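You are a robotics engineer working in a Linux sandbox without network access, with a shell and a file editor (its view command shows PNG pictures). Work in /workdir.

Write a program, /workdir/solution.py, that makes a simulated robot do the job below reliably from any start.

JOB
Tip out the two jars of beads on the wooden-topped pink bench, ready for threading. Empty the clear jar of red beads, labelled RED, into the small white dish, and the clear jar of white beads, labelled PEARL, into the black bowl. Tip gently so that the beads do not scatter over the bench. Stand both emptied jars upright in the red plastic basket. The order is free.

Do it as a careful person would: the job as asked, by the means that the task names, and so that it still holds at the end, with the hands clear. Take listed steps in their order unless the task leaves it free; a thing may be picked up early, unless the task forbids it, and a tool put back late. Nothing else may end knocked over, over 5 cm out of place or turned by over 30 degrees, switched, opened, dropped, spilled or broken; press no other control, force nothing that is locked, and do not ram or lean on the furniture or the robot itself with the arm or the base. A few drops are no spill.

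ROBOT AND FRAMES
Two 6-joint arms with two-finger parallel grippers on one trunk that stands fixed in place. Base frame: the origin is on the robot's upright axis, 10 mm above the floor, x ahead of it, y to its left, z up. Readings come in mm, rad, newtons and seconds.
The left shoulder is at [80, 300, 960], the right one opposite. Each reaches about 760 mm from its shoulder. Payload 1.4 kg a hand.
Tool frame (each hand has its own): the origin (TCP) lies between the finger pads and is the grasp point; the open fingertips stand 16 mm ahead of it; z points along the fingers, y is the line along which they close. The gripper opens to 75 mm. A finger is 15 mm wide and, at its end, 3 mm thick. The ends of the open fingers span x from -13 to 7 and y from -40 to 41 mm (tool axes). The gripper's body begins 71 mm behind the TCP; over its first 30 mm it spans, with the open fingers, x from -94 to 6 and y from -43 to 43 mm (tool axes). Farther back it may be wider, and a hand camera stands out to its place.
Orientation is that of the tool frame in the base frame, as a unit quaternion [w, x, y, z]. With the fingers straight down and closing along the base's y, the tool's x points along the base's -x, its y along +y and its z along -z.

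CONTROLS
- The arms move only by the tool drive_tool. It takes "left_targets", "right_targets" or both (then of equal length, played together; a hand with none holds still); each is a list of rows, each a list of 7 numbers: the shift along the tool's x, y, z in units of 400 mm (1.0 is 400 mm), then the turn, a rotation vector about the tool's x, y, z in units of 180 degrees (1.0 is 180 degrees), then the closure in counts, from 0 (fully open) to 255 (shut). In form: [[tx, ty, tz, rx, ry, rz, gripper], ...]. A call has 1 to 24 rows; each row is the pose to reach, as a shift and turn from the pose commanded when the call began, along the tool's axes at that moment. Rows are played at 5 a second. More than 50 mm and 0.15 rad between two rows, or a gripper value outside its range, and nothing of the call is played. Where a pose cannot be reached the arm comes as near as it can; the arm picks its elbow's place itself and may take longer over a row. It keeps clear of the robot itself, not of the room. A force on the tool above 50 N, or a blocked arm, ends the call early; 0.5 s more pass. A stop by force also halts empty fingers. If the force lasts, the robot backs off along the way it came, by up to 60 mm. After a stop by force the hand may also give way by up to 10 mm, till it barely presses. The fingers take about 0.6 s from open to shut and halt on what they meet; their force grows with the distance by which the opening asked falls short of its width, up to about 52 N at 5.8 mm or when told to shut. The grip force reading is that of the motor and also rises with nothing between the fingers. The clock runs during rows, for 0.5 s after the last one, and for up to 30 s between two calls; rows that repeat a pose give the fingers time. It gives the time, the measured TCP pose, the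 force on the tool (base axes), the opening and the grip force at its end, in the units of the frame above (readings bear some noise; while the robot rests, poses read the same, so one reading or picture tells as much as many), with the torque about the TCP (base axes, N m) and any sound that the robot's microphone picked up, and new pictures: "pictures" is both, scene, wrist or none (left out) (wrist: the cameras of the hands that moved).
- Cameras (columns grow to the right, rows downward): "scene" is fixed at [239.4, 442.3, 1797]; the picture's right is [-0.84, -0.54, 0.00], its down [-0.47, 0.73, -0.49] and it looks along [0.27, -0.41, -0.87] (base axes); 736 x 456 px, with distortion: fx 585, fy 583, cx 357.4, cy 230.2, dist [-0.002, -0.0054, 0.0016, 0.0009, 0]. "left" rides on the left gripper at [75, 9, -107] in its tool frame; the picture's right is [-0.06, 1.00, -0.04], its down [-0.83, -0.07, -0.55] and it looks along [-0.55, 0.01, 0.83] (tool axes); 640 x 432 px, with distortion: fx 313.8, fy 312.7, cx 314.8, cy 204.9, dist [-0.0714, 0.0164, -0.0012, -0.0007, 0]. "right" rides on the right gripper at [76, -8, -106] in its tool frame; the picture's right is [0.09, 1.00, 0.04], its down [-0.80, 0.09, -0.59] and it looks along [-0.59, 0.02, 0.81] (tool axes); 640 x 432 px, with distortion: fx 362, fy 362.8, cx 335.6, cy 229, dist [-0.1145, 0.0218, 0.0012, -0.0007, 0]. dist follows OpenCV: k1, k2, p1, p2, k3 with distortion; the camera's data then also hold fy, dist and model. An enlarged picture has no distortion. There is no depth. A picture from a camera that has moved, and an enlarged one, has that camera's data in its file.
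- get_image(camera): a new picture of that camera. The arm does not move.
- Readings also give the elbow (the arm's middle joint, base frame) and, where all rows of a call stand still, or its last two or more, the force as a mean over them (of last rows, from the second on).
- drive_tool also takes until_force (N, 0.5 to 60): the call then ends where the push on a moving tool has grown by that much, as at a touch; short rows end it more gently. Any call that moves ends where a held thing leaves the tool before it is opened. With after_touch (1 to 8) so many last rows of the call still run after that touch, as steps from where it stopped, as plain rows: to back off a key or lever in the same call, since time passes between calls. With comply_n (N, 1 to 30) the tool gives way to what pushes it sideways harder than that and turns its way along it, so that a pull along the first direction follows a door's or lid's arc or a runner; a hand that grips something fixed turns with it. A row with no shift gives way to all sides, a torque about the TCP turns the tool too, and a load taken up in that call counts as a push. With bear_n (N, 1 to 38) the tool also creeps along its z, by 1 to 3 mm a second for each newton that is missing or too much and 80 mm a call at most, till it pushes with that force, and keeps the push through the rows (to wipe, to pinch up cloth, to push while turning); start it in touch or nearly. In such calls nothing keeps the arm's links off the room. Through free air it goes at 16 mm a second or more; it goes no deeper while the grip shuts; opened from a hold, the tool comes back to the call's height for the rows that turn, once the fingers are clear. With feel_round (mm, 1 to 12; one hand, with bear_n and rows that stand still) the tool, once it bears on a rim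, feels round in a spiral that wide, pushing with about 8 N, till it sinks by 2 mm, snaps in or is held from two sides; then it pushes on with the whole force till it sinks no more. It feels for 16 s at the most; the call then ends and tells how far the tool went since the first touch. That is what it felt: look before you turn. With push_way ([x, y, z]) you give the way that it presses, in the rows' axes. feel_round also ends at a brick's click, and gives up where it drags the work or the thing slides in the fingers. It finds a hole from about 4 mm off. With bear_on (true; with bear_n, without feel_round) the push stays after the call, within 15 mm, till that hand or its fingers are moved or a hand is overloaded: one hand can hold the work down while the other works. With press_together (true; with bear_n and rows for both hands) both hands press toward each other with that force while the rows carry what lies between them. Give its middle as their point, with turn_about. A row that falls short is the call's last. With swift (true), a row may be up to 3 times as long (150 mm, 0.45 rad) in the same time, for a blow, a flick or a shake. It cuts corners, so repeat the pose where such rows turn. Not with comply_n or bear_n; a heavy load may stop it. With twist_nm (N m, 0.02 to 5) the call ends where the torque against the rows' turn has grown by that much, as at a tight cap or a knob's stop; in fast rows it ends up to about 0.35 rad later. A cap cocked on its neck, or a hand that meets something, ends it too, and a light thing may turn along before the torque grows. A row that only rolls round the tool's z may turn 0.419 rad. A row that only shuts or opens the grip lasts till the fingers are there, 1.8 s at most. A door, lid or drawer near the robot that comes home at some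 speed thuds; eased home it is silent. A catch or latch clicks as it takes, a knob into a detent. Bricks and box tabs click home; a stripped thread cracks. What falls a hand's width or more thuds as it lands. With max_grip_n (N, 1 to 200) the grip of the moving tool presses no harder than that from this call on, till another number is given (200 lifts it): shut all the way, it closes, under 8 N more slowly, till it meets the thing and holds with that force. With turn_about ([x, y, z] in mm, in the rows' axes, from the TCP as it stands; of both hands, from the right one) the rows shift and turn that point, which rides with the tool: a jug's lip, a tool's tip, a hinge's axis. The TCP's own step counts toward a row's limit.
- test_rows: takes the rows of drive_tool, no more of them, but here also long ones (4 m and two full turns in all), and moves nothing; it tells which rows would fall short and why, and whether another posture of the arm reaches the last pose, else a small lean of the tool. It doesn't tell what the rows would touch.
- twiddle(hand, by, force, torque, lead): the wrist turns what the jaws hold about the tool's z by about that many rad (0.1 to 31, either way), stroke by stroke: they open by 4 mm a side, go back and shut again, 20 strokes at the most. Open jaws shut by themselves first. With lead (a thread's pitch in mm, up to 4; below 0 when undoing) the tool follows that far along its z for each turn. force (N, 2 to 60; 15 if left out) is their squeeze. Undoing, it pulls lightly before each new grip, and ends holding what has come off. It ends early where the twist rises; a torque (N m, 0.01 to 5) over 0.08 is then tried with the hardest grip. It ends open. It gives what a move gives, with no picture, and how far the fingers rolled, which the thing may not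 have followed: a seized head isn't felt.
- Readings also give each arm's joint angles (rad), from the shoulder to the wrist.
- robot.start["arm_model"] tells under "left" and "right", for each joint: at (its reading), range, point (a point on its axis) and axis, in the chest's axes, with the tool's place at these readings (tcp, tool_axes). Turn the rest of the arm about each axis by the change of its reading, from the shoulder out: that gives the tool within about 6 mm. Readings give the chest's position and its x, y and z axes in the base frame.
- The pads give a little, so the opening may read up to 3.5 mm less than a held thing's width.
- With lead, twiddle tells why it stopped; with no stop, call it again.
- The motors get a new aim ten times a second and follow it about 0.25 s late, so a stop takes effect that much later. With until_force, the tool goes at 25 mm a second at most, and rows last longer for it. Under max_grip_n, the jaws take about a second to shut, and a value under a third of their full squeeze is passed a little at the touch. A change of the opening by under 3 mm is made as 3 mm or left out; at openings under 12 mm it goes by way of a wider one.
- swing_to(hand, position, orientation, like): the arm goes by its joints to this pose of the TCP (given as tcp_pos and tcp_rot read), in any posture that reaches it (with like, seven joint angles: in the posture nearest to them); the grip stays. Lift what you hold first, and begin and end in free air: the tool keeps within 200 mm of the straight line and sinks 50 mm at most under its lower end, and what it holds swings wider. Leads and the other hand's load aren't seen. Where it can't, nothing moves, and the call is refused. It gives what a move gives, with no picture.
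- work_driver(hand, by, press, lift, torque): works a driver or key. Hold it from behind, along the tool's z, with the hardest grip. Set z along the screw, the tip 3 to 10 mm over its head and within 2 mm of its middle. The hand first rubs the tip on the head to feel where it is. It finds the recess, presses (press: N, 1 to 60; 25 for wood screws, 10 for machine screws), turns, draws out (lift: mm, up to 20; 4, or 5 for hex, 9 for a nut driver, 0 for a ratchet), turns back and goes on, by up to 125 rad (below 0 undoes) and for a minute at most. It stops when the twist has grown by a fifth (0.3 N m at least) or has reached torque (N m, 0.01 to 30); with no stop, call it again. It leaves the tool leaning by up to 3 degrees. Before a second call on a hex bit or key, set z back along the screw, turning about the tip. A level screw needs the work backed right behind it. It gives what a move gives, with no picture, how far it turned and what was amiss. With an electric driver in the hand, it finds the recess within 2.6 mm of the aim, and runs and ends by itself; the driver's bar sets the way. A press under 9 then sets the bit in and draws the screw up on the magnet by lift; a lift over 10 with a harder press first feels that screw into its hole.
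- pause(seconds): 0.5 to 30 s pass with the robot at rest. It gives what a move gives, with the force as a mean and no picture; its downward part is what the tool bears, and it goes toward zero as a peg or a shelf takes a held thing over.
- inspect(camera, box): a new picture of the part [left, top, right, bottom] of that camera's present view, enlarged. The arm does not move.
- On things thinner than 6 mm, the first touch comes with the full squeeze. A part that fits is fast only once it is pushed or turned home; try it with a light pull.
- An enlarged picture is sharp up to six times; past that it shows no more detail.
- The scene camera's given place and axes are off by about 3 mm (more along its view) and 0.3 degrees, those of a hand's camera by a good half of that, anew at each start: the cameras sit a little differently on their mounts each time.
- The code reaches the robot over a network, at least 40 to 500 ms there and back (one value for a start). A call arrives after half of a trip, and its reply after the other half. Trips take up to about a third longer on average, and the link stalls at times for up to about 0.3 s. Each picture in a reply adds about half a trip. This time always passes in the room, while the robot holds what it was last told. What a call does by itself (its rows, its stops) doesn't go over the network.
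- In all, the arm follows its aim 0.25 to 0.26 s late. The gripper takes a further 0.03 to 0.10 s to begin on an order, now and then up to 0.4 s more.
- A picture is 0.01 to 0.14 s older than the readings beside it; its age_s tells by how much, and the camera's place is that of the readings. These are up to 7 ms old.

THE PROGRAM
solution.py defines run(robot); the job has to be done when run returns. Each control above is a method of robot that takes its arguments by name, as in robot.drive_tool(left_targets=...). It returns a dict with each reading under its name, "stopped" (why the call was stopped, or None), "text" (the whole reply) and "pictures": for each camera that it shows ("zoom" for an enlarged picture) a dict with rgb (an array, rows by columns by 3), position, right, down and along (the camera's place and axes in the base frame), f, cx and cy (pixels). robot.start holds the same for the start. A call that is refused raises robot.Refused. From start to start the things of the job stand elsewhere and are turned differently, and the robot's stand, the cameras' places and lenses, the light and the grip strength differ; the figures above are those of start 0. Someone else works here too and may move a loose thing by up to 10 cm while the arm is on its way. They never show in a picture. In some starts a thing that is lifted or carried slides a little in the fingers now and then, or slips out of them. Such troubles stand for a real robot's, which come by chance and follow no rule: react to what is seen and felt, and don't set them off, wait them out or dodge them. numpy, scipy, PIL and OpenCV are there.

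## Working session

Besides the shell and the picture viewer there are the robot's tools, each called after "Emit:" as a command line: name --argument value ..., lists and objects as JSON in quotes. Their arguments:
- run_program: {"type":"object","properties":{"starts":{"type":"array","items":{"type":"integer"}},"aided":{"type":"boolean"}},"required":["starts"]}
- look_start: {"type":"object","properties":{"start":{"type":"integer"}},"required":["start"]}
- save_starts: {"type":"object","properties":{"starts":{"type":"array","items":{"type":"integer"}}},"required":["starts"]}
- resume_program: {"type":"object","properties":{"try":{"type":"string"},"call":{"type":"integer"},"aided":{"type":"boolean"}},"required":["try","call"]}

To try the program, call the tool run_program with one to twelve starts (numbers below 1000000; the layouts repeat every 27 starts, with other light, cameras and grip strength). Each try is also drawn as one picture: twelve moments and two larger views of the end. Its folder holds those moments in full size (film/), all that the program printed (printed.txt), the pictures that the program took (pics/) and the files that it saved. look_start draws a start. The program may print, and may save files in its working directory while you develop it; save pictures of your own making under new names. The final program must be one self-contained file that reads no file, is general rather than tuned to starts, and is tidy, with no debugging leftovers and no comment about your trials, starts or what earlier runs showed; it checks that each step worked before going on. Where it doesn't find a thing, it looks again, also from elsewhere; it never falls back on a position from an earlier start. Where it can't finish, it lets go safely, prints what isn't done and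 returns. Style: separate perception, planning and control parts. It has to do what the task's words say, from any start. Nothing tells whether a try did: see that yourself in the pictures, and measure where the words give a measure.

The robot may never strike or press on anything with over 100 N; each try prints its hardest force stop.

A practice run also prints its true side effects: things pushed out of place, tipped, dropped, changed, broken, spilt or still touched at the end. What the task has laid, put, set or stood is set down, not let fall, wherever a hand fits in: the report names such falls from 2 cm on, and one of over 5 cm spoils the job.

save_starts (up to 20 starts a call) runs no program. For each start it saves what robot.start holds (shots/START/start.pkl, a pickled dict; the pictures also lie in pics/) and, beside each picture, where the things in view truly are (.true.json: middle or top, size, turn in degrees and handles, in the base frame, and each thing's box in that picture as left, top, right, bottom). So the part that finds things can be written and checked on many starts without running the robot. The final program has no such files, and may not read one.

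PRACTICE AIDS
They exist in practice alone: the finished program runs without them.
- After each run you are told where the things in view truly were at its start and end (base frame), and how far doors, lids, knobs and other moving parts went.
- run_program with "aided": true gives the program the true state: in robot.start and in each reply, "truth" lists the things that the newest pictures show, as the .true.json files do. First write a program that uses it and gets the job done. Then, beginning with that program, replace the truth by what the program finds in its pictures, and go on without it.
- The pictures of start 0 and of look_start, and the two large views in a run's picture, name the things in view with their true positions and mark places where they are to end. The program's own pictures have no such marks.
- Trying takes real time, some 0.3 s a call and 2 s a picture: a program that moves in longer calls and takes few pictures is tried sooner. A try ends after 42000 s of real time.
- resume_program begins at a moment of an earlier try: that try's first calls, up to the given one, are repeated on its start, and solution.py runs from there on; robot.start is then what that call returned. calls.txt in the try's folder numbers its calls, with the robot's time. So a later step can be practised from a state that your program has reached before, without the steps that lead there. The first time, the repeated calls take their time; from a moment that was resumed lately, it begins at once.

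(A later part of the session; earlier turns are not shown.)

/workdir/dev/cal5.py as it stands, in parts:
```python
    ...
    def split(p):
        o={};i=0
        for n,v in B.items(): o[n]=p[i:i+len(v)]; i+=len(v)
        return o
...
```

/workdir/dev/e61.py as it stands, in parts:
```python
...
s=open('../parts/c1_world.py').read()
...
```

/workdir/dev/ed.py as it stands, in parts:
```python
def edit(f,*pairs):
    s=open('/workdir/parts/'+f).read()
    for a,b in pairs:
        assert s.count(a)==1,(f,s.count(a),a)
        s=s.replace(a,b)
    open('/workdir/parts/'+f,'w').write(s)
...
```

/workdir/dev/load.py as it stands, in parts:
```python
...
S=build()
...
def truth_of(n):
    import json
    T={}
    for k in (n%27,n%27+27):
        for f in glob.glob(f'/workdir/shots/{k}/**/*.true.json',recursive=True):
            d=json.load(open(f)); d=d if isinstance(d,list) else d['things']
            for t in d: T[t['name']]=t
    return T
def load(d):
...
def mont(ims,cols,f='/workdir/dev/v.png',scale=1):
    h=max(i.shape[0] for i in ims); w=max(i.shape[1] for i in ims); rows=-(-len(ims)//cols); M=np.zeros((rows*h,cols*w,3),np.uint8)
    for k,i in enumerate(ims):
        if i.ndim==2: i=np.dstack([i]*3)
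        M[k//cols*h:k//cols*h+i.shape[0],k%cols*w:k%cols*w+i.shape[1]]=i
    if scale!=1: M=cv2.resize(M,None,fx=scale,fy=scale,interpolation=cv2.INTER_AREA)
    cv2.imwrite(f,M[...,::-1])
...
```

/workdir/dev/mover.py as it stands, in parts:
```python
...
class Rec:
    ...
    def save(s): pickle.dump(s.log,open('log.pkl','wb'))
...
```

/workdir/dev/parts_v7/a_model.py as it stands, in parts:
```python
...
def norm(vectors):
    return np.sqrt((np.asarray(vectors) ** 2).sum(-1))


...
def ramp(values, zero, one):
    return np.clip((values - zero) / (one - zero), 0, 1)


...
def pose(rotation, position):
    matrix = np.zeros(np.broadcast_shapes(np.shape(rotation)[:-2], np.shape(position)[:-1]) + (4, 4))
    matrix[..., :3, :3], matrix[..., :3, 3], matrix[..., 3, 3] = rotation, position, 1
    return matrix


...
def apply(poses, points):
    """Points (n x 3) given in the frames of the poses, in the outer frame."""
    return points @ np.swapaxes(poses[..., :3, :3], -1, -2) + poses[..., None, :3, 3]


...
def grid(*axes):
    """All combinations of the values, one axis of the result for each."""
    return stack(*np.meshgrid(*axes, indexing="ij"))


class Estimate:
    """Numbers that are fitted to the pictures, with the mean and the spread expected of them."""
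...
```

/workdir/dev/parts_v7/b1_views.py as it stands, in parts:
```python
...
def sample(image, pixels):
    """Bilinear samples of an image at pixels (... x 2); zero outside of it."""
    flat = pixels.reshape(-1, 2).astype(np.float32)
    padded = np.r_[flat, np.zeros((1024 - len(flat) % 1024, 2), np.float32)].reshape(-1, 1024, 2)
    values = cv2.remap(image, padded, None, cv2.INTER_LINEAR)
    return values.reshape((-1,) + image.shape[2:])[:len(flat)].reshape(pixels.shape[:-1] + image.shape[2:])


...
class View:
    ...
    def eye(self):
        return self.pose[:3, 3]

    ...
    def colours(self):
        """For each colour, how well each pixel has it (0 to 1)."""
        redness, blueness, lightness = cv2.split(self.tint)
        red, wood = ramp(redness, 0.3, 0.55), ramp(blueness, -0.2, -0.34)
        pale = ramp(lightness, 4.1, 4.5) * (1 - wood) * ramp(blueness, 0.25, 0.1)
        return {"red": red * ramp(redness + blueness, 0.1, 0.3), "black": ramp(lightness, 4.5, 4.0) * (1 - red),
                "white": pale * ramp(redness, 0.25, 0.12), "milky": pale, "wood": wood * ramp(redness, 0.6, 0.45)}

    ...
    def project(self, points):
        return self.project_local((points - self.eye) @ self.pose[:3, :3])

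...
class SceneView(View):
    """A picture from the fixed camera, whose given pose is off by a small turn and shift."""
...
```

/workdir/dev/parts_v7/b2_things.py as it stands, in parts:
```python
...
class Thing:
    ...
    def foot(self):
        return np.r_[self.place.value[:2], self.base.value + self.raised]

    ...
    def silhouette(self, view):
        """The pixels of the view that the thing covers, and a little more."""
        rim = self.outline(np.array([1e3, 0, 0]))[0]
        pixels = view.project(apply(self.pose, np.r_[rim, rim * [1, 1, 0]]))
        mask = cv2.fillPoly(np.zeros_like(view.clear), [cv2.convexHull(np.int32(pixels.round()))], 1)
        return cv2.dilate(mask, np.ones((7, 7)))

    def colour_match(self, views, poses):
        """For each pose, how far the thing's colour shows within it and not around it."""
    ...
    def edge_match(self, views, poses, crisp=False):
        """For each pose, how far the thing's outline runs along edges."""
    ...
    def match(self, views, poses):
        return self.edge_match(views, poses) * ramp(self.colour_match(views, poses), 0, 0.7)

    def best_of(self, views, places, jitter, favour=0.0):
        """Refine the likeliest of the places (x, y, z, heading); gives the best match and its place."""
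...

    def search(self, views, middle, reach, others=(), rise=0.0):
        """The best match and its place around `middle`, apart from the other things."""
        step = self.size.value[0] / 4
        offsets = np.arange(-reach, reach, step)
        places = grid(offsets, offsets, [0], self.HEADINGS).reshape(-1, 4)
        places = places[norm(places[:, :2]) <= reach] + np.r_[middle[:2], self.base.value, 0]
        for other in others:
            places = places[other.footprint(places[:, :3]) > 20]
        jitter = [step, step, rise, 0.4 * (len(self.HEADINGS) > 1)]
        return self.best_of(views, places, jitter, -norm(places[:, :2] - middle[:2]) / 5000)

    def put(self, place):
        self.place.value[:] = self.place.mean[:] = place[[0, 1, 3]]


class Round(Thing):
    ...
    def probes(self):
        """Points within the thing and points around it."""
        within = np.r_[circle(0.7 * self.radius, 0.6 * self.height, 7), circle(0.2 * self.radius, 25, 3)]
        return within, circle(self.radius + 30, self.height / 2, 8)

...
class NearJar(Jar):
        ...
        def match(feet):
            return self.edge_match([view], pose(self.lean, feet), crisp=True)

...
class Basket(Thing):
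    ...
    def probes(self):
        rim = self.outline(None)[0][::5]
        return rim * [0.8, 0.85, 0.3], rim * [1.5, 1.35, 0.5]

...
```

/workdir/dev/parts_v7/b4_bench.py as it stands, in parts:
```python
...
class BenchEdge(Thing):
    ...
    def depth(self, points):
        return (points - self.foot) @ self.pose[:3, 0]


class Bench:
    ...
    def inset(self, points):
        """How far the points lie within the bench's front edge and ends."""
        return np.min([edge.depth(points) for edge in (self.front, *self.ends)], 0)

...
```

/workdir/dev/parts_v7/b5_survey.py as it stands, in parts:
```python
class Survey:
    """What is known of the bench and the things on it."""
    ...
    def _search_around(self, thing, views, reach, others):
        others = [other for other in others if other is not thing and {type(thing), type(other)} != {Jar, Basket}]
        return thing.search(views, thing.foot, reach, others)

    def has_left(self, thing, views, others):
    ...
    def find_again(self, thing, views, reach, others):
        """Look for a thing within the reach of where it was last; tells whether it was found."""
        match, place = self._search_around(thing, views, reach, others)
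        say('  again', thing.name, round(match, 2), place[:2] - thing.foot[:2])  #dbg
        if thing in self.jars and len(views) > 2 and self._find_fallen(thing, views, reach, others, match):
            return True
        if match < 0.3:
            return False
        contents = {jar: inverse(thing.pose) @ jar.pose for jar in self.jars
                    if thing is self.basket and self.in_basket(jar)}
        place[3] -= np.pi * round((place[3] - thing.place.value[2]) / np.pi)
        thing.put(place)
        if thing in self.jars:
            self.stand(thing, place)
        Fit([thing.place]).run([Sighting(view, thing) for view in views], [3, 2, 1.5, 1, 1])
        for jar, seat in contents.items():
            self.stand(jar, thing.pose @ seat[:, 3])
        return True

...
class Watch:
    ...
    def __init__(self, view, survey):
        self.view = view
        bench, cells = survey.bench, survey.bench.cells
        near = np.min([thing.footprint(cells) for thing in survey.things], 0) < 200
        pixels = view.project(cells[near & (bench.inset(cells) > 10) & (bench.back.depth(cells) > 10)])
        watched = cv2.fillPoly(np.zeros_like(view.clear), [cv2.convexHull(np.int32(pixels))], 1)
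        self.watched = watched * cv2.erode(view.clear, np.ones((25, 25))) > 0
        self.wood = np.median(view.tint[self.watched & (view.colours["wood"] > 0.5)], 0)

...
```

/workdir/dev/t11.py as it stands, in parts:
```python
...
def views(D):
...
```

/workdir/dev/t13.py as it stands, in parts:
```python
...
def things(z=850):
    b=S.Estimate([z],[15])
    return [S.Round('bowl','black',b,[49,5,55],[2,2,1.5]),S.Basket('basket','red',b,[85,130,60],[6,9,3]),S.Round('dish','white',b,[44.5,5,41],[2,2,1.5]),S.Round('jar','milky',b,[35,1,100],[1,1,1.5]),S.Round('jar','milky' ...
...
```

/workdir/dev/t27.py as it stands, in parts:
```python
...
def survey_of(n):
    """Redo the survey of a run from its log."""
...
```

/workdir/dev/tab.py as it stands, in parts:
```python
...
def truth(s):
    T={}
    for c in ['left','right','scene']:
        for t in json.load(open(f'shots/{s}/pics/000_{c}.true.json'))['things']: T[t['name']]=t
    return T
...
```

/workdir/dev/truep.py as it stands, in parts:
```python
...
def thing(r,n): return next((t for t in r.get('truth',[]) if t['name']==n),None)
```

```bash
cd /workdir && cat dev/t27.py dev/load.py build.sh; cat dev/snaps.py | head -60; cat parts/b4_bench.py; python3 - <<'E'
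import cv2, numpy as np, json
ns=['004_scene','170_scene','173_scene','169_left','172_left','176_scene','175_left','185_scene','218_scene']
ims=[]
for n in ns:
    im=cv2.imread(f'runs/022_start1012/pics/{n}.png')
    c=cv2.resize(im,(640,410))
    cv2.putText(c,str(n),(5,25),0,0.9,(0,255,255),2); ims.append(c)
cv2.imwrite('dev/v.png',np.vstack([np.hstack(ims[i:i+3]) for i in range(0,9,3)]))
E
```

```text
from snaps import *
import os
def survey_of(n):
    """Redo the survey of a run from its log."""
    d=rundir(n); f='/workdir/dev/sv_%d.pkl'%n
    if not os.path.exists(f):
        log=pickle.load(open(d+'/log.pkl','rb')); T={}; P=[]
        m=re.search(r'STEP (\d+)',open(d+'/dbg.txt').read()) if os.path.exists(d+'/dbg.txt') else None
        for nm,k,r in log[:int(m.group(1)) if m else None]:
            for t in r.get('truth',[]): T.setdefault(t['name'],t)
            if nm!='start': P+=[(c,p) for c,p in r.get('pictures',{}).items() if c!='zoom']
        pickle.dump((log[0][2],T,P),open(f,'wb'))
    st,T,P=pickle.load(open(f,'rb')); ms={h:S.ArmModel(st,h) for h in S.HANDS}; sv=S.Survey(); err=S.Estimate(np.zeros(6),[.3*S.DEG]*3+[3,3,5])
    v=S.SceneView([p for c,p in P if c=='scene'][0],err)
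    for m in ms.values(): c,r=m.spheres(S.REST,S.NOTHING); v.hide(c,r+6)
    sv.glance(v)
    sv.views+=[S.HandView(p,ms[c],*p['state'][1:4]) for c,p in P if c!='scene' and 'state' in p and abs(p['state'][1]-S.REST).max()>.15]
    sv.measure(); return types.SimpleNamespace(survey=sv,models=ms,truth={**truth_of(n),**T},err=err)
if __name__=='__main__':
    S.say=lambda *a:0; A=[]
    for n in map(int,sys.argv[1:]):
        o=survey_of(n); E=np.array([np.r_[o.truth[TN[t.name]]['centre'][:2],o.truth[TN[t.name]]['foot_top_z'][0]]-t.foot for t in o.survey.things])
        A.append([t.size.value for t in o.survey.things]); print(n,E.mean(0).round(1),S.norm(E-E[:2].mean(0)).round(1),flush=True)
    print(np.mean(A,0),np.std(A,0))
import pickle,sys,glob,numpy as np,cv2,importlib,time,re
sys.path.insert(0,'/workdir')
np.set_printoptions(suppress=True,linewidth=220,precision=2)
import types
def build(*names):
    S=types.ModuleType('S'); sys.modules['S']=S; S.say=print
    for f in sorted(glob.glob('/workdir/parts/*.py')): exec(compile(open(f).read(),f,'exec'),S.__dict__)
    return S
S=build()
SURVEYS=sorted(glob.glob('/workdir/runs/00[78]_start*'),key=lambda s:int(s.split('start')[1]))
NAMES={'red jar':'red bead jar','pearl jar':'pearl bead jar','dish':'bead dish','bowl':'tint bowl','basket':'plastic basket'}
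def truth_of(n):
    import json
    T={}
    for k in (n%27,n%27+27):
        for f in glob.glob(f'/workdir/shots/{k}/**/*.true.json',recursive=True):
            d=json.load(open(f)); d=d if isinstance(d,list) else d['things']
            for t in d: T[t['name']]=t
    return T
def load(d):
    if isinstance(d,int): d=[s for s in SURVEYS if s.endswith('start%d'%d)][0]
    log=pickle.load(open(d+'/log.pkl','rb')); st=log[0][2]
    models={h:S.ArmModel(st,h) for h in S.HANDS}; T=truth_of(int(d.split('start')[-1].strip('/'))); hv=[]; sc=[]; zo=[]
    for n,k,r in log:
        for t in r.get('truth',[]): T.setdefault(t['name'],t)
        if n=='start': continue
        for c,p in r.get('pictures',{}).items():
            if c=='scene': sc.append(p)
            elif c=='zoom': zo.append(p)
            elif 'state' in p: hv.append(p)
    return types.SimpleNamespace(models=models,truth=T,hand=hv,scene=sc,zoom=zo,start=st,log=log,name=d.split('/')[-1])
def mont(ims,cols,f='/workdir/dev/v.png',scale=1):
    h=max(i.shape[0] for i in ims); w=max(i.shape[1] for i in ims); rows=-(-len(ims)//cols); M=np.zeros((rows*h,cols*w,3),np.uint8)
    for k,i in enumerate(ims):
        if i.ndim==2: i=np.dstack([i]*3)
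        M[k//cols*h:k//cols*h+i.shape[0],k%cols*w:k%cols*w+i.shape[1]]=i
    if scale!=1: M=cv2.resize(M,None,fx=scale,fy=scale,interpolation=cv2.INTER_AREA)
    cv2.imwrite(f,M[...,::-1])
def set_error(m,e,d):
    m.error[:]=e
    if int(d.split('runs/')[1][:3])<=13: m.error[12:15]=0; m.error[12:15]=e[12:15]-m.shift
#!/bin/bash
cd /workdir
if [ "$1" = final ]; then cat parts/*.py | grep -v '#dbg$' > solution.py; else cat parts/*.py $1 dev/harness.py > solution.py; fi
python3 -m py_compile solution.py && wc -l solution.py
from load import *
from held import gauge
TN={'black bowl':'tint bowl','white dish':'bead dish','red basket':'plastic basket','RED jar':'red bead jar','PEARL jar':'pearl bead jar'}
_st={}
def start_of(d):
    import os,json
    if d not in _st:
        if os.path.exists(d+'/start.pkl'): _st[d]=pickle.load(open(d+'/start.pkl','rb'))
        else:
            _st[d]=pickle.load(open(d+'/log.pkl','rb'))[0][2]; pickle.dump(_st[d],open(d+'/start.pkl','wb'))
    return _st[d]
def rundir(n): return sorted(glob.glob('/workdir/runs/*_start%d'%n))[-1]
def snap(n,k):
    d=rundir(n); s=pickle.load(open(d+'/snap%02d.pkl'%k,'rb')); st=start_of(d)
    ms={h:S.ArmModel(st,h) for h in S.HANDS}
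    for h in ms: set_error(ms[h],s['errors'][h],d)
    sv=S.Survey(); sv.top.value[:]=s['things'][0][1][2]
    for t,(name,foot,place,size) in zip(sv.things,s['things']):
        t.name=name; t.place.value[:]=t.place.mean[:]=place; t.size.value[:]=size
        if abs(foot[2]-sv.top.value[0])>1e-6: t.base=S.Estimate([foot[2]],[0])
    err=S.Estimate(s['scene'],np.zeros(6)); views=[]; T={}
    for c,p,tr in sorted(s['pics'],key=lambda x:x[0]!='scene'):
        for t in tr or []: T[t['name']]=t
        v=S.SceneView(p,err) if c in('scene','zoom') else S.HandView(p,ms[c],*p['state'][1:4])
        for h in ms:
            if h!=c: ce,ra=ms[h].spheres(s['postures'][h],S.NOTHING); v.hide(ce,ra+6)
        views.append(v)
    held=[t for t in sv.things if t.name==s['held']]
    return types.SimpleNamespace(s=s,models=ms,survey=sv,views=views,truth=T,held=held[0] if held else None,grasp=s['grasp'],dir=d,where=s['where'])
def draw(im,v,t,col=(0,255,0),k=1):
    f=t.pose; p,_=t.outline((v.eye-f[:3,3])@f[:3,:3])
    for x,y in v.project(S.apply(f,p)): 
        if abs(x)<5000 and abs(y)<5000: cv2.circle(im,(int((x+.5)*k),int((y+.5)*k)),1,col,-1)
def over(o,v):
    im=v.rgb.copy()
    for t in o.survey.things:
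        if t is o.held: t=types.SimpleNamespace(pose=o.models[o.s['hand']].forward(o.s['postures'][o.s['hand']])@S.inverse(o.grasp),outline=t.outline)
        draw(im,v,t)
    return im
if __name__=='__main__':
    ims=[]
    for a in sys.argv[3:]:
        n,k=map(int,a.split(':')[:2]); o=snap(n,k); v=o.views[0 if a.endswith(':s') else -1]; im=over(o,v); cv2.putText(im,a,(5,20),0,.7,(255,255,0),2); ims.append(im)
    mont(ims,int(sys.argv[1]),scale=float(sys.argv[2]))


# ------------------------------------------------------- perception: the bench

class BenchEdge(Thing):
    """A stretch of the bench's border, with the wood on the side of its x axis."""

    def __init__(self, views, things, headings, gaps):
        """Find the edge with one of these headings, at one of these distances from the nearest thing."""
        super().__init__("bench edge", "wood", things[0].base, [0, 270, 0], np.zeros(3))
        feet = np.array([thing.foot for thing in things])
        heading, gap = grid(headings, gaps).reshape(-1, 2).T
        offset = (level(heading) @ (feet - feet.mean(0)).T).min(1) - gap
        places = np.c_[feet.mean(0) + level(heading) * offset[:, None], heading]
        self.score, place = self.best_of(views, places, [6, 6, 0, 0.03 if len(headings) > 1 else 0.002])
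        self.put(place)

    def outline(self, eyes):
        return np.linspace(-1, 1, 40)[:, None] * self.size.value, unit(self.size.value)

    def probes(self):
        points = self.outline(None)[0][::3]
        return points + [14, 0, 0], np.r_[points - [14, 0, 0], points[::2] - [90, 0, 0]]

    def depth(self, points):
        return (points - self.foot) @ self.pose[:3, 0]


class Bench:
    """The extent of the bench, and how high it is built up with things other than those of the job."""

    STEP, REACH = 3.0, 840.0  # of the views as laid flat on the bench
    TALLEST = 215.0

    def __init__(self, views, things):
        self.middle = np.mean([thing.foot for thing in things], 0)
        self.height = self.middle[2]
        clearest = BenchEdge(views, things, np.arange(0, 360, 3) * DEG, np.arange(25, 250, 8))
        edges = [BenchEdge(views, things, [clearest.place.value[2] + turn * np.pi / 2], np.arange(25, 300, 3))
                 for turn in range(4)]
        facing = np.argmin([edge.depth(np.zeros(3)) for edge in edges])
        self.front, self.back = edges[facing], edges[facing - 2]
        end = max(edges[facing - 1], edges[facing - 3], key=lambda edge: edge.score)
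        self.ends = [end] if end.score > 0.3 else []
        say('edges', np.array([edges[facing - k].score for k in (0, 2, 1, 3)]), self.front.place.value[2] / DEG, self.front.depth(np.array([0 * UP, self.back.foot])))  #dbg
        self.cells = stack(*np.moveaxis(Room.CELLS, -1, 0), self.height)
        self.clutter = np.maximum(self._carve(self._backgrounds(views, things)), 10 * self._litter(views, things))
        for thing in things:
            self.clutter[thing.footprint(self.cells) < 10] = 0

    def inset(self, points):
        """How far the points lie within the bench's front edge and ends."""
        return np.min([edge.depth(points) for edge in (self.front, *self.ends)], 0)

    def add_clutter(self, view, pixels):
        """Build the map up where these pixels of the view show something new, as high as the wood stays hidden."""
        new = sample(np.float32(pixels), view.project(self.cells)) > 0.99
        columns = self.cells[new][:, None] + np.arange(0, self.TALLEST, Room.STEP)[:, None] * UP
        hidden = sample(np.maximum(pixels, 1 - view.colours["wood"]), view.project(columns)) > 0.5
        say('  new clutter', new.sum())  #dbg
        self.clutter[new] = np.maximum(self.clutter[new], Room.STEP * hidden.cumprod(1).sum(1))

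    def _backgrounds(self, views, things):
        """Each view, laid flat: where it shows the bare bench or wall, and where it tells anything at all."""
        def haze(image):
            small = cv2.resize(np.float32(image), None, fx=1 / 8, fy=1 / 8, interpolation=cv2.INTER_AREA)
            return cv2.resize(blur(small, 2.5), image.shape[1::-1])

        offsets = np.arange(-self.REACH, self.REACH, self.STEP)
        plane = self.middle + grid(offsets, offsets, [0])[:, :, 0]
        wall = self.back.depth(plane) < -4
        top = (self.inset(plane) > 4) & (self.back.depth(plane) > 4)
        flats = {}
        for view in views:
            pixels = view.project(plane)
            tint, clear = sample(view.tint, pixels), sample(view.clear, pixels) > 0.99
            covered = {thing: sample(thing.silhouette(view), pixels) > 0 for thing in things}
            clear_of_things = clear & (top | wall) & ~np.any(list(covered.values()), 0)
            wood = top & clear_of_things & (sample(view.colours["wood"], pixels) > 0.5)
            if wood.sum() > 500:
                tint -= np.median(tint[wood], 0)
                bare = (wood & (norm(tint / [0.16, 0.25, 0.9]) < 1)) | (wall & clear_of_things)
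                known = np.any([covered[thing] & clear & (sample(view.colours[thing.colour], pixels) > 0.5)
                                for thing in things if thing.colour in ("red", "black")], 0)
                flats[view] = tint, bare, clear_of_things, known
        tints = np.sort([np.where(bare[..., None], tint, np.inf) for tint, bare, _, _ in flats.values()], 0)
        counts = np.isfinite(tints).sum(0)
        usual = np.where(counts > 2 * top[..., None], np.take_along_axis(tints, counts[None] // 2, 0)[0], 0)
        for view, (tint, _, clear, known) in flats.items():
            change = (tint - usual) * CONTRAST
            alike = clear * ramp(norm(change), 0.35, 0.15)
            for _ in range(2):
                sheen = haze(change * alike[..., None]) / (haze(alike) + 0.05)[..., None]
                alike = clear * ramp(norm(change - sheen), 0.2, 0.1)
            yield view, np.float32(stack(np.maximum(alike, known), clear | known))

    def _litter(self, views, things):
        """The cells on which something thin and flat lies: most views show sharp edges there."""
        sharp, seen = 0, 1.5
        for view in views:
            pixels = view.project(self.cells + 3 * UP)
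            clear = sample(view.clear * (1 - np.max([thing.silhouette(view) for thing in things], 0)), pixels) > 0.99
            detail = cv2.dilate(norm((view.tint - blur(view.tint, 2)) * CONTRAST), np.ones((3, 3)))
            sharp += clear * ramp(sample(detail, pixels), 0.05, 0.11)
            seen += clear
        return ndimage.binary_opening((sharp / seen > 0.5) & (self.inset(self.cells) > 10), np.ones((2, 2)))

    def _carve(self, backgrounds):
        """For each cell, the height up to which nearly all views find something in their way."""
        heights = np.arange(0, self.TALLEST, Room.STEP)
        votes = np.zeros((len(heights),) + self.cells.shape[:2], np.float32)
        for view, background in backgrounds:
            eye = view.eye - self.middle
            vote = background @ np.float32([-4, 1])
            for layer, height in zip(votes, heights[heights < eye[2] - 30]):
                scale = eye[2] / (eye[2] - height)
                corner = eye[:2] + (Room.LOW - view.eye)[:2] * scale + self.REACH
                layer += cv2.warpAffine(vote, np.c_[np.eye(2) * scale * Room.STEP, corner[::-1]] / self.STEP,
                                        layer.shape[::-1], flags=cv2.WARP_INVERSE_MAP | cv2.INTER_LINEAR)
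        tops = heights[np.cumsum(np.clip(votes - 1, -1.5, 10), 0).argmax(0)]
        tops += 18 * ramp(tops, 80, 140)  # the slender tips of tall things hardly show
        return ndimage.grey_opening(tops, 2) * (self.inset(self.cells) > -10)
```

View /workdir/dev/v.png

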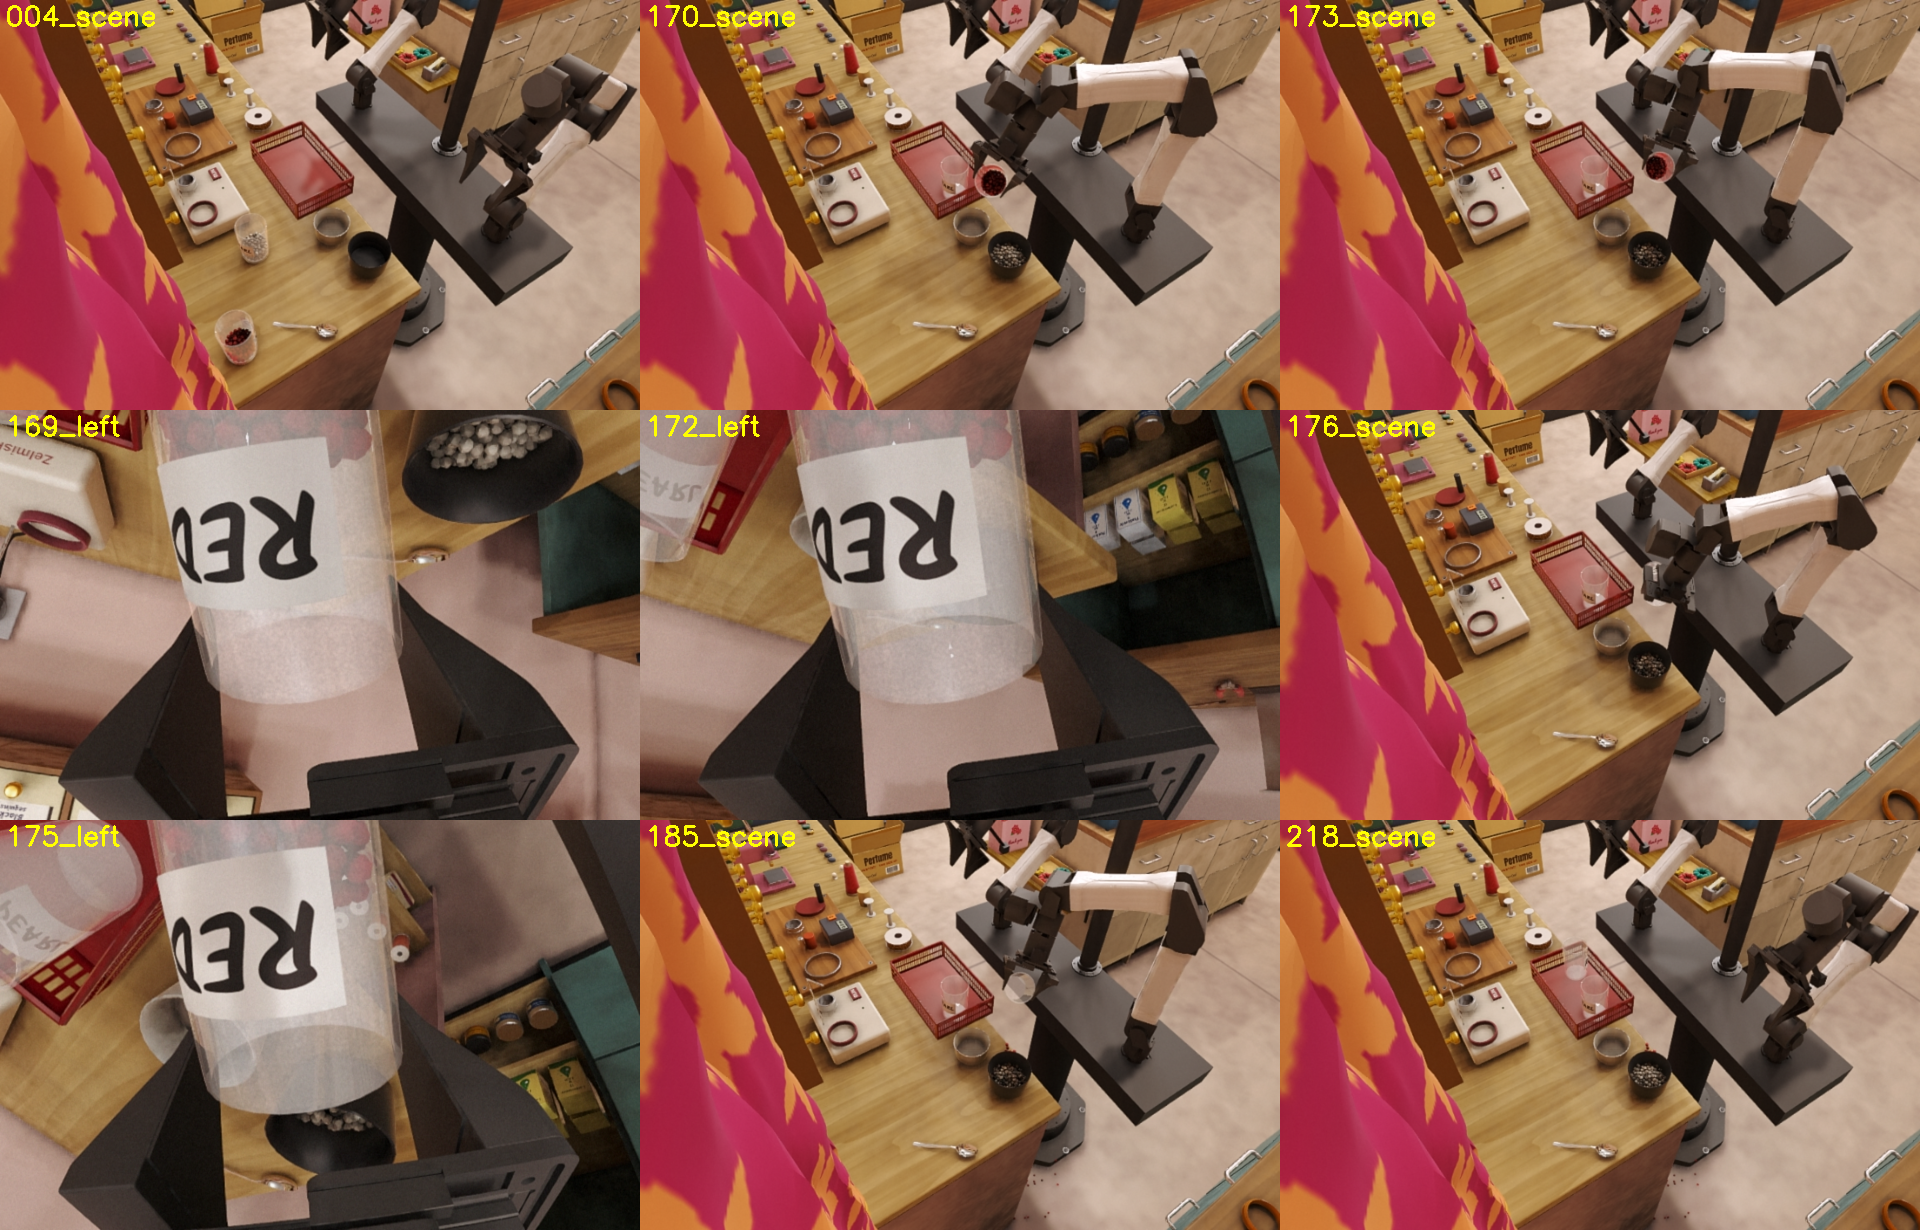

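```bash
cd /workdir/dev && cat > t60.py <<'E'
from load import *
import json,os
S.say=lambda *a:0
def pic(f):
    p=json.load(open(f[:-4]+'.json')); p['rgb']=cv2.imread(f)[...,::-1].copy(); return p
def scene_of(f):
    return S.SceneView(pic(f),S.Estimate(np.zeros(6),np.zeros(6)))
TN={'black bowl':'tint bowl','white dish':'bead dish','red basket':'plastic basket','RED jar':'red bead jar','PEARL jar':'pearl bead jar'}
def placed(n,v):
    T=truth_of(n); sv=S.Survey(); sv.jars[0].name,sv.jars[1].name='RED jar','PEARL jar'
    sv.top.value[:]=T['tint bowl']['foot_top_z'][0]
    for t in sv.things:
        if TN[t.name] in T: t.put(np.r_[T[TN[t.name]]['centre'][:2],0,0])
    m,p=sv.bowl.best_of([v],np.array([[*sv.bowl.foot,0]]*30),[3,3,14,0]); sv.top.value[:]=p[2]
    m,p=sv.basket.search([v],sv.basket.foot,30); sv.basket.put(p)
    return sv
def firsts():
    for d in sorted(glob.glob('/workdir/runs/0*_start*')):
        if int(d.split('runs/')[1][:3])<10: continue
        fs=sorted(glob.glob(d+'/pics/*_scene.png'))
        if len(fs)>1: yield int(d.split('start')[1]),fs[1]
if __name__=='__main__':
    v=scene_of('/workdir/runs/022_start1012/pics/131_scene.png'); sv=placed(1012,v)
    print('1012 here',sv.dish.best_of([v],np.array([[*sv.dish.foot,0]]*9),[6,6,0,0]),'search',sv._search_around(sv.dish,[v],150,sv.things))
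    R=[];ims={}
    for n,f in firsts():
        v=scene_of(f)
        try: sv=placed(n,v)
        except KeyError: continue
        row=[n]
        for t in (sv.dish,sv.bowl):
            P=S.grid(np.arange(-9,10,1.5),np.arange(-9,10,1.5),[0]).reshape(-1,3)+t.foot; ps=S.pose(np.eye(3),P); e=t.edge_match([v],ps); k=e.argmax(); t.put(np.r_[P[k],0])
            row+=[e[k],t.colour_match([v],ps[k:k+1])[0],t.match([v],ps[k:k+1])[0]]
        a,b=(S.sample(v.tint,v.project(S.apply(sv.dish.pose,p))) for p in sv.dish.probes())
        w=np.median(v.tint[(v.colours['wood']>.5)&(cv2.dilate(sv.dish.silhouette(v),np.ones((81,81)))>0)],0)
        row+=[*np.median(a,0),*w]; R.append(row)
        x,y=np.int32(v.project(sv.dish.foot[None]+[0,0,20])[0]); im=cv2.resize(cv2.getRectSubPix(v.rgb,(100,100),(float(x),float(y))),None,fx=1.6,fy=1.6); cv2.putText(im,str(n),(2,14),0,.5,(0,255,255),2); ims[n]=im
    R=np.array(R); R=R[np.argsort(R[:,3])]; print(len(R)); print(R[:16]); print(np.percentile(R,[0,5,50,95,100],axis=0))
    mont([ims[int(n)] for n in R[:16,0]],8)
E
python3 t60.py
```

```text
1012 here (np.float64(0.27554446378147984), array([415.06,  78.73, 837.08,   0.  ])) search (np.float64(0.3313112222033547), array([296.76, 104.95, 837.08,   0.  ]))
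84
[[1012.      0.63    0.27    0.25    0.86    0.92    0.86    0.21   -0.2     4.46    0.22   -0.41    4.94]
 [ 277.      0.31    0.69    0.31    0.91    1.      0.91    0.02   -0.22    4.64    0.19   -0.49    4.7 ]
 [ 121.      0.77    0.3     0.33    0.85    0.99    0.85    0.2    -0.14    4.39    0.27   -0.43    4.9 ]
 [ 180.      0.34    0.87    0.34    0.93    0.99    0.93    0.04   -0.16    4.83    0.22   -0.57    4.9 ]
 [ 274.      0.76    0.34    0.37    0.87    0.99    0.87    0.21   -0.15    4.47    0.29   -0.41    4.8 ]
 [ 282.      0.59    0.46    0.39    0.88    1.      0.88    0.03   -0.24    4.66    0.06   -0.44    5.07]
 [ 270.      0.42    0.85    0.42    0.34    1.      0.34    0.03   -0.16    5.03    0.2    -0.53    4.76]
 [1015.      0.74    0.42    0.44    0.85    0.96    0.85    0.17   -0.17    4.76    0.31   -0.39    4.77]
 [ 310.      0.75    0.45    0.48    0.84    0.84    0.84    0.19   -0.1     4.64    0.22   -0.35    5.04]
 [ 214.      0.54    0.7     0.54    0.83    0.95    0.83    0.08   -0.16    5.09    0.16   -0.34    5.24]
 [ 288.      0.71    0.54    0.54    0.8     0.99    0.8    -0.01   -0.2     5.11    0.1    -0.45    5.03]
 [ 120.      0.62    0.63    0.56    0.86    0.96    0.86    0.04   -0.14    4.63    0.13   -0.37    4.79]
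 [ 120.      0.63    0.63    0.56    0.86    0.96    0.86    0.04   -0.14    4.63    0.13   -0.37    4.79]
 [1007.      0.73    0.54    0.57    0.86    0.99    0.86    0.13   -0.12    4.93    0.27   -0.36    4.94]
 [1010.      0.66    0.6     0.57    0.88    0.96    0.88    0.04   -0.23    4.76    0.11   -0.37    4.9 ]
 [ 150.      0.89    0.47    0.6     0.88    1.      0.88    0.17   -0.08    4.79    0.36   -0.35    4.82]]
[[ 109.      0.31    0.27    0.25    0.34    0.66    0.34   -0.06   -0.24    4.39    0.06   -0.57    4.41]
 [ 112.3     0.6     0.45    0.37    0.77    0.9     0.77   -0.02   -0.2     4.58    0.09   -0.53    4.66]
 [ 216.      0.83    0.71    0.77    0.87    0.98    0.87    0.04   -0.13    4.93    0.21   -0.41    4.89]
 [1012.85    0.91    0.94    0.91    0.91    1.      0.91    0.17   -0.05    5.17    0.3    -0.32    5.15]
 [1017.      0.94    1.      0.94    0.95    1.      0.95    0.21    0.      5.27    0.36   -0.3     5.26]]
```

View /workdir/dev/v.png

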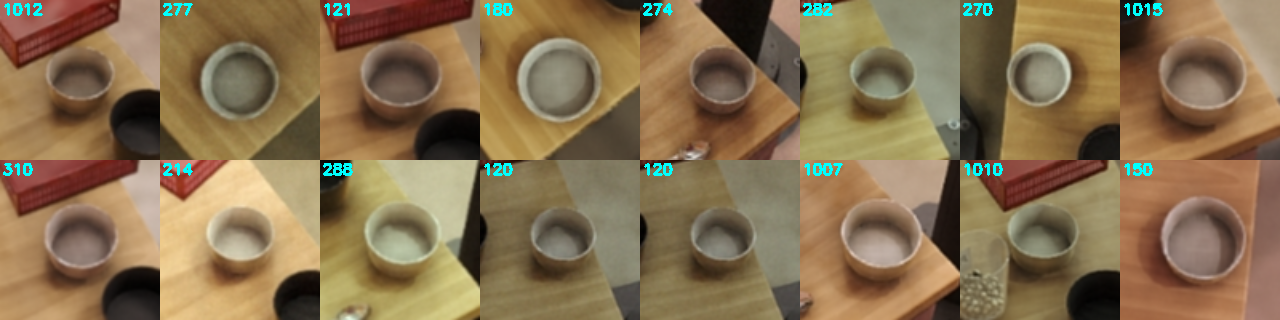

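```bash
cd /workdir/dev; cat > t61.py <<'E'
from t60 import *
class B(S.Bench):
    def _carve(s,b): return np.zeros(s.cells.shape[:2])
    def _litter(s,v,t): return 0
def white(v,hi,lo):
    return v.colours['milky']*S.ramp(v.tint[...,0],hi,lo)
class Off:
    def __init__(s,b): s.b=b
    def footprint(s,p): return np.minimum(s.b.inset(p),s.b.back.depth(p))
if __name__=='__main__':
    R=[]
    for n,f in firsts():
        v=scene_of(f)
        try: sv=placed(n,v)
        except KeyError: continue
        if min(np.abs(t.place.value[:2]).sum() for t in sv.things)==0: continue
        b=B([v],sv.things); row=[n]; clear=v.clear.copy(); w0=v.colours['white']
        for t,w,on in ((sv.dish,w0,0),(sv.dish,w0,1),(sv.dish,white(v,.35,.2),1),(sv.bowl,w0,0),(sv.bowl,w0,1),(sv.basket,w0,1)):
            v.colours['white']=w; oth=[o for o in sv.things if o is not t]+[Off(b)]*on
            v.clear=clear; m,p=t.search([v],t.foot,150,oth); d=S.norm(p[:2]-t.foot[:2])
            v.clear=clear*(1-t.silhouette(v)); m2,p2=t.search([v],t.foot,150,oth)
            row+=[m,d,m2]
        R.append(row+[min(b.inset(t.foot) for t in (sv.dish,sv.bowl)),b.inset(sv.basket.foot)])
    R=np.array(R); np.save('t61.npy',R); print(len(R))
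    for k,nm in enumerate(['dish old','dish on bench','dish wide','bowl old','bowl on bench','basket']):
        print(nm,'true',np.percentile(R[:,1+3*k],[0,3,10,50]),'dist',np.sort(R[:,2+3*k])[-4:],R[np.argsort(R[:,2+3*k])[-2:],0],'false',np.percentile(R[:,3+3*k],[50,90,97,100]))
    print('inset',np.sort(R[:,-2])[:6],np.sort(R[:,-1])[:6])
E
time python3 t61.py
```

```text
84
dish old true [0.31 0.37 0.52 0.79] dist [ 13.15  25.27 116.64 146.14] [1012.  121.] false [0.31 0.39 0.41 0.42]
dish on bench true [0.27 0.35 0.52 0.79] dist [13.11 13.17 17.78 25.22] [1012. 1015.] false [0.06 0.31 0.37 0.41]
dish wide true [0.31 0.42 0.58 0.82] dist [11.58 13.15 13.32 13.4 ] [161. 161.] false [0.07 0.32 0.37 0.41]
bowl old true [0.33 0.53 0.8  0.87] dist [12.56 13.07 14.1  14.23] [161. 161.] false [0.06 0.34 0.44 0.53]
bowl on bench true [0.33 0.53 0.8  0.87] dist [12.51 12.7  14.26 14.29] [161. 161.] false [0.04 0.11 0.17 0.48]
basket true [-0.    0.    0.72  0.88] dist [ 9.24 12.78 29.05 31.31] [1004.  140.] false [0.05 0.16 0.2  0.23]
inset [40.89 40.97 48.51 48.92 49.1  50.  ] [28.39 54.69 54.76 60.32 60.35 60.59]
real	0m59.208s
user	0m57.845s
sys	0m0.580s
```

```bash
cd /workdir/dev && cat > p70.py <<'E'
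from ed import *
edit('/workdir/parts/b1_views.py',('pale * ramp(redness, 0.25, 0.12)','pale * ramp(redness, 0.35, 0.2)'))
edit('/workdir/parts/b2_things.py',
('''    def search(self, views, middle, reach, others=(), rise=0.0):
        """The best match and its place around `middle`, apart from the other things."""
''','''    def search(self, views, middle, reach, others=(), rise=0.0, borne=None):
        """The best match and its place around `middle`, apart from the other things, and only where it is `borne`."""
'''),
('''            places = places[other.footprint(places[:, :3]) > 20]
''','''            places = places[other.footprint(places[:, :3]) > 20]
        if borne:
            places = places[borne(places[:, :3])]
        if not len(places):
            return 0.0, np.r_[self.foot, self.place.value[2]]
'''))
edit('/workdir/parts/b4_bench.py',
('''    def add_clutter(self''','''    def bears(self, points):
        return (self.inset(points) > 10) & (self.back.depth(points) > 10)

    def add_clutter(self'''))
edit('/workdir/parts/b5_survey.py',
('''        others = [other for other in others if other is not thing and {type(thing), type(other)} != {Jar, Basket}]
        return thing.search(views, thing.foot, reach, others)
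''','''        def borne(points):
            return self.bench.bears(points) | (self.basket.footprint(points) < 0)

        others = [other for other in others if other is not thing and {type(thing), type(other)} != {Jar, Basket}]
        return thing.search(views, thing.foot, reach, others, borne=borne)
'''),
('''        if match < 0.3:
            return False
        contents''','''        uncorroborated = len(views) == 1 and norm(place[:3] - thing.foot) > 15
        if match < (0.55 if uncorroborated else 0.3):
            return False
        contents'''),
('cells[near & (bench.inset(cells) > 10) & (bench.back.depth(cells) > 10)]','cells[near & bench.bears(cells)]'))
E
cat ed.py; PYTHONPATH=. python3 p70.py; cd ..; ./build.sh final; python3 dev/lint.py; diff solution.py dev/final_v7.py; ls dev/sv_*.pkl | wc -l; ls runs/*/log.pkl | wc -l; nproc; df -h . | tail -1
```

```text
def edit(f,*pairs):
    s=open('/workdir/parts/'+f).read()
    for a,b in pairs:
        assert s.count(a)==1,(f,s.count(a),a)
        s=s.replace(a,b)
    open('/workdir/parts/'+f,'w').write(s)
def between(f,a,b,new):
    s=open('/workdir/parts/'+f).read(); i=s.index(a); j=s.index(b,i) if b else len(s)
    open('/workdir/parts/'+f,'w').write(s[:i]+new+s[j:])
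2050 solution.py
unused ['_']
local outline {'eyes'}
local misfits {'tolerance'}
local outline {'eyes'}
long [] blank3 0
31
83
2
/dev/vda        252G   14G   68G  17% /Traceback (most recent call last):
  File "/workdir/dev/p70.py", line 2, in <module>
    edit('/workdir/parts/b1_views.py',('pale * ramp(redness, 0.25, 0.12)','pale * ramp(redness, 0.35, 0.2)'))
    ~~~~^^^^^^^^^^^^^^^^^^^^^^^^^^^^^^^^^^^^^^^^^^^^^^^^^^^^^^^^^^^^^^^^^^^^^^^^^^^^^^^^^^^^^^^^^^^^^^^^^^^^^
  File "/workdir/dev/ed.py", line 2, in edit
    s=open('/workdir/parts/'+f).read()
      ~~~~^^^^^^^^^^^^^^^^^^^^^
FileNotFoundError: [Errno 2] No such file or directory: '/workdir/parts//workdir/parts/b1_views.py'
```

```bash
cd /workdir/dev && sed -i 's#/workdir/parts/##' p70.py && PYTHONPATH=. python3 p70.py; cd ..; ./build.sh final; python3 dev/lint.py; diff solution.py dev/final_v7.py | grep -c '^<'; cd dev; cat > t62.py <<'E'
from t27 import *
out=[]
S.say=lambda *a: out.append(a)
for n in map(int,sys.argv[1:]):
    out.clear()
    try: o=survey_of(n)
    except Exception as e: print(n,'ERR',repr(e)[:80],flush=True); continue
    sv=o.survey; E=np.array([np.r_[o.truth[TN[t.name]]['centre'][:2]]-t.foot[:2] for t in sv.things]); b=sv.bench
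    v=sv.views[0]; res=[]; clear=v.clear.copy()
    for t in (sv.dish,sv.bowl,sv.basket):
        v.clear=clear; m,p=sv._search_around(t,[v],150,sv.things)
        v.clear=clear*(1-t.silhouette(v)); res+=[m,S.norm(p[:2]-t.foot[:2]).round(),sv._search_around(t,[v],150,sv.things)[0]]
    print(n,np.array([a[1] for a in out[:5]]),'err',S.norm(E-E[:2].mean(0)).max().round(1),'borne',int(all(b.bears(t.foot) for t in sv.things)),int(min(b.inset(t.foot) for t in sv.things)),int(min(b.back.depth(t.foot) for t in sv.things)),np.array(res),flush=True)
E
L=$(ls -d ../runs/01[3-9]*/log.pkl | sed 's/.*start//;s#/log.pkl##' | sort -un); A=$(echo "$L" | awk 'NR%2==0'); B=$(echo "$L" | awk 'NR%2==1'); echo $L | wc -w
(OMP_NUM_THREADS=1 python3 t62.py 121 $A > t62a.txt 2>&1 &  OMP_NUM_THREADS=1 python3 t62.py 120 $B > t62b.txt 2>&1; wait); cat t62a.txt t62b.txt | tr -s ' '
```

```text
2061 solution.py
unused ['_']
local outline {'eyes'}
local misfits {'tolerance'}
local outline {'eyes'}
long [] blank3 0
17
42
121 [0.83 0.8 0.75 0.66 0.54] err 3.1 borne 1 64 183 [0.69 1. 0.02 0.84 1. 0.15 0.89 2. 0.03]
150 [0.88 0.7 0.85 0.67 0.59] err 1.3 borne 1 54 146 [ 0.9 1. 0.02 0.87 2. -0. 0.89 2. 0.1 ]
157 [0.83 0.81 0.76 0.71 0.43] err 1.8 borne 1 71 112 [0.89 1. 0.05 0.87 2. 0.08 0.85 2. 0.04]
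161 [0.85 0.78 0.81 0.71 0.47] err 2.7 borne 1 48 131 [0.88 0. 0.14 0.85 2. 0.01 0.9 1. 0.07]
178 [0.81 0.81 0.77 0.58 0.52] err 1.9 borne 1 67 130 [0.81 2. 0.06 0.8 1. 0.02 0.88 3. 0.16]
180 [0.84 0.79 0.83 0.67 0.49] err 1.6 borne 1 54 178 [0.34 1. 0.02 0.94 0. 0.07 0.88 0. 0.05]
186 [0.86 0.8 0.79 0.5 0.31] err 2.4 borne 1 60 154 [0.68 2. 0.18 0.9 2. 0.02 0.87 2. 0.09]
203 [0.76 0.73 0.74 0.57 0.5 ] err 0.8 borne 1 54 138 [ 0.77 1. 0.11 0.84 4. 0.06 0.9 2. -0. ]
212 [0.74 0.8 0.82 0.55 0.29] err 3.4 borne 1 55 135 [ 0.79 1. 0.08 0.88 1. 0.01 0.83 4. -0. ]
214 [0.8 0.85 0.79 0.56 0.27] err 1.8 borne 1 58 155 [0.53 2. 0.12 0.83 1. 0. 0.84 0. 0. ]
226 [0.83 0.82 0.74 0.61 0.51] err 1.2 borne 1 46 175 [0.75 2. 0.2 0.88 1. 0.04 0.88 1. 0.17]
237 [0.76 0.73 0.8 0.56 0.49] err 0.8 borne 1 64 185 [0.64 1. 0.3 0.8 2. 0.06 0.91 2. 0.12]
267 [0.8 0.8 0.79 0.58 0.32] err 1.6 borne 1 59 155 [0.75 1. 0.26 0.87 1. 0.08 0.87 2. 0.13]
273 [0.84 0.79 0.8 0.57 0.42] err 1.0 borne 1 60 138 [0.93 1. 0.03 0.87 1. 0.08 0.87 1. 0.14]
Traceback (most recent call last):
 File "/workdir/dev/t62.py", line 8, in <module>
 sv=o.survey; E=np.array([np.r_[o.truth[TN[t.name]]['centre'][:2]]-t.foot[:2] for t in sv.things]); b=sv.bench
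 ~~~~~~~^^^^^^^^^^^^
KeyError: 'plastic basket'
120 [0.83 0.79 0.8 0.6 0.45] err 0.9 borne 1 46 116 [ 0.54 4. 0.02 0.86 2. 0.11 0.9 1. -0. ]
140 [0.82 0.78 0.83 0.63 0.54] err 3.2 borne 1 52 137 [0.77 1. 0.1 0.86 2. 0.05 0.89 1. 0.05]
154 [0.79 0.76 0.78 0.62 0.42] err 2.7 borne 1 45 119 [ 0.85 1. -0. 0.91 1. -0. 0.81 1. 0.01]
159 ERR StepFailed('no jar was found')
176 [0.84 0.83 0.78 0.63 0.39] err 1.3 borne 1 55 138 [ 0.7 1. 0.2 0.88 4. 0.06 0.88 2. -0. ]
179 [0.77 0.77 0.77 0.66 0.56] err 1.2 borne 1 67 191 [0.86 1. 0.04 0.86 2. 0.05 0.84 1. 0.18]
182 [0.87 0.85 0.78 0.6 0.55] err 1.3 borne 1 77 150 [0.75 1. 0.14 0.83 1. 0.07 0.86 2. 0.16]
190 [0.84 0.72 0.82 0.59 0.43] err 2.2 borne 1 75 121 [ 0.89 1. 0.18 0.91 0. 0.15 0.93 1. -0. ]
209 [0.88 0.76 0.82 0.62 0.53] err 1.0 borne 1 76 149 [0.9 1. 0.14 0.88 2. 0.04 0.89 1. 0.03]
213 [0.83 0.79 0.79 0.61 0.42] err 1.0 borne 1 59 158 [0.91 0. 0.04 0.82 2. 0.08 0.89 1. 0.12]
218 [0.83 0.75 0.61 0.52 0.34] err 2.8 borne 1 62 148 [0.82 1. 0.07 0.9 1. 0.01 0.77 5. 0.05]
227 [0.82 0.81 0.79 0.7 0.5 ] err 2.1 borne 1 35 110 [0.86 0. 0.31 0.86 0. 0.08 0.84 1. 0.12]
240 [0.83 0.8 0.79 0.54 0.34] err 2.7 borne 1 60 154 [0.81 1. 0.14 0.85 3. 0.01 0.85 5. 0.01]
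270 [0.82 0.78 0.82 0.64 0.5 ] err 0.6 borne 1 46 127 [ 0.43 8. -0. 0.34 8. 0.02 0.93 1. 0.03]
274 [0.76 0.69 0.53 0.65 0.42] err 2.5 borne 1 66 132 [0.58 3. 0.08 0.86 1. 0.03 0.81 3. 0.04]
276 [0.82 0.85 0.79 0.6 0.56] err 1.9 borne 1 64 201 [ 0.9 0. 0.34 0.87 2. 0.15 0.87 2. -0. ]
278 [0.88 0.83 0.81 0.66 0.51] err 1.5 borne 1 57 214 [0.85 0. 0.12 0.88 2. 0.02 0.87 2. 0.18]
282 [0.84 0.82 0.78 0.51 0.29] err 2.5 borne 1 47 116 [ 0.41 2. 0.07 0.88 2. 0.04 0.91 1. -0. ]
285 [0.82 0.85 0.83 0.66 0.51] err 1.9 borne 1 55 145 [0.7 2. 0.12 0.87 1. 0.03 0.89 1. 0.05]
287 [0.86 0.81 0.78 0.64 0.57] err 2.8 borne 1 69 193 [0.87 0. 0.09 0.84 1. 0.13 0.87 1. 0.02]
289 [0.85 0.81 0.8 0.63 0.38] err 2.4 borne 1 46 120 [0.83 2. 0.21 0.9 1. 0.1 0.96 1. 0. ]
296 [0.78 0.71 0.8 0.68 0.48] err 1.5 borne 1 52 137 [0.79 1. 0.33 0.91 3. 0.03 0.85 1. 0.08]
```

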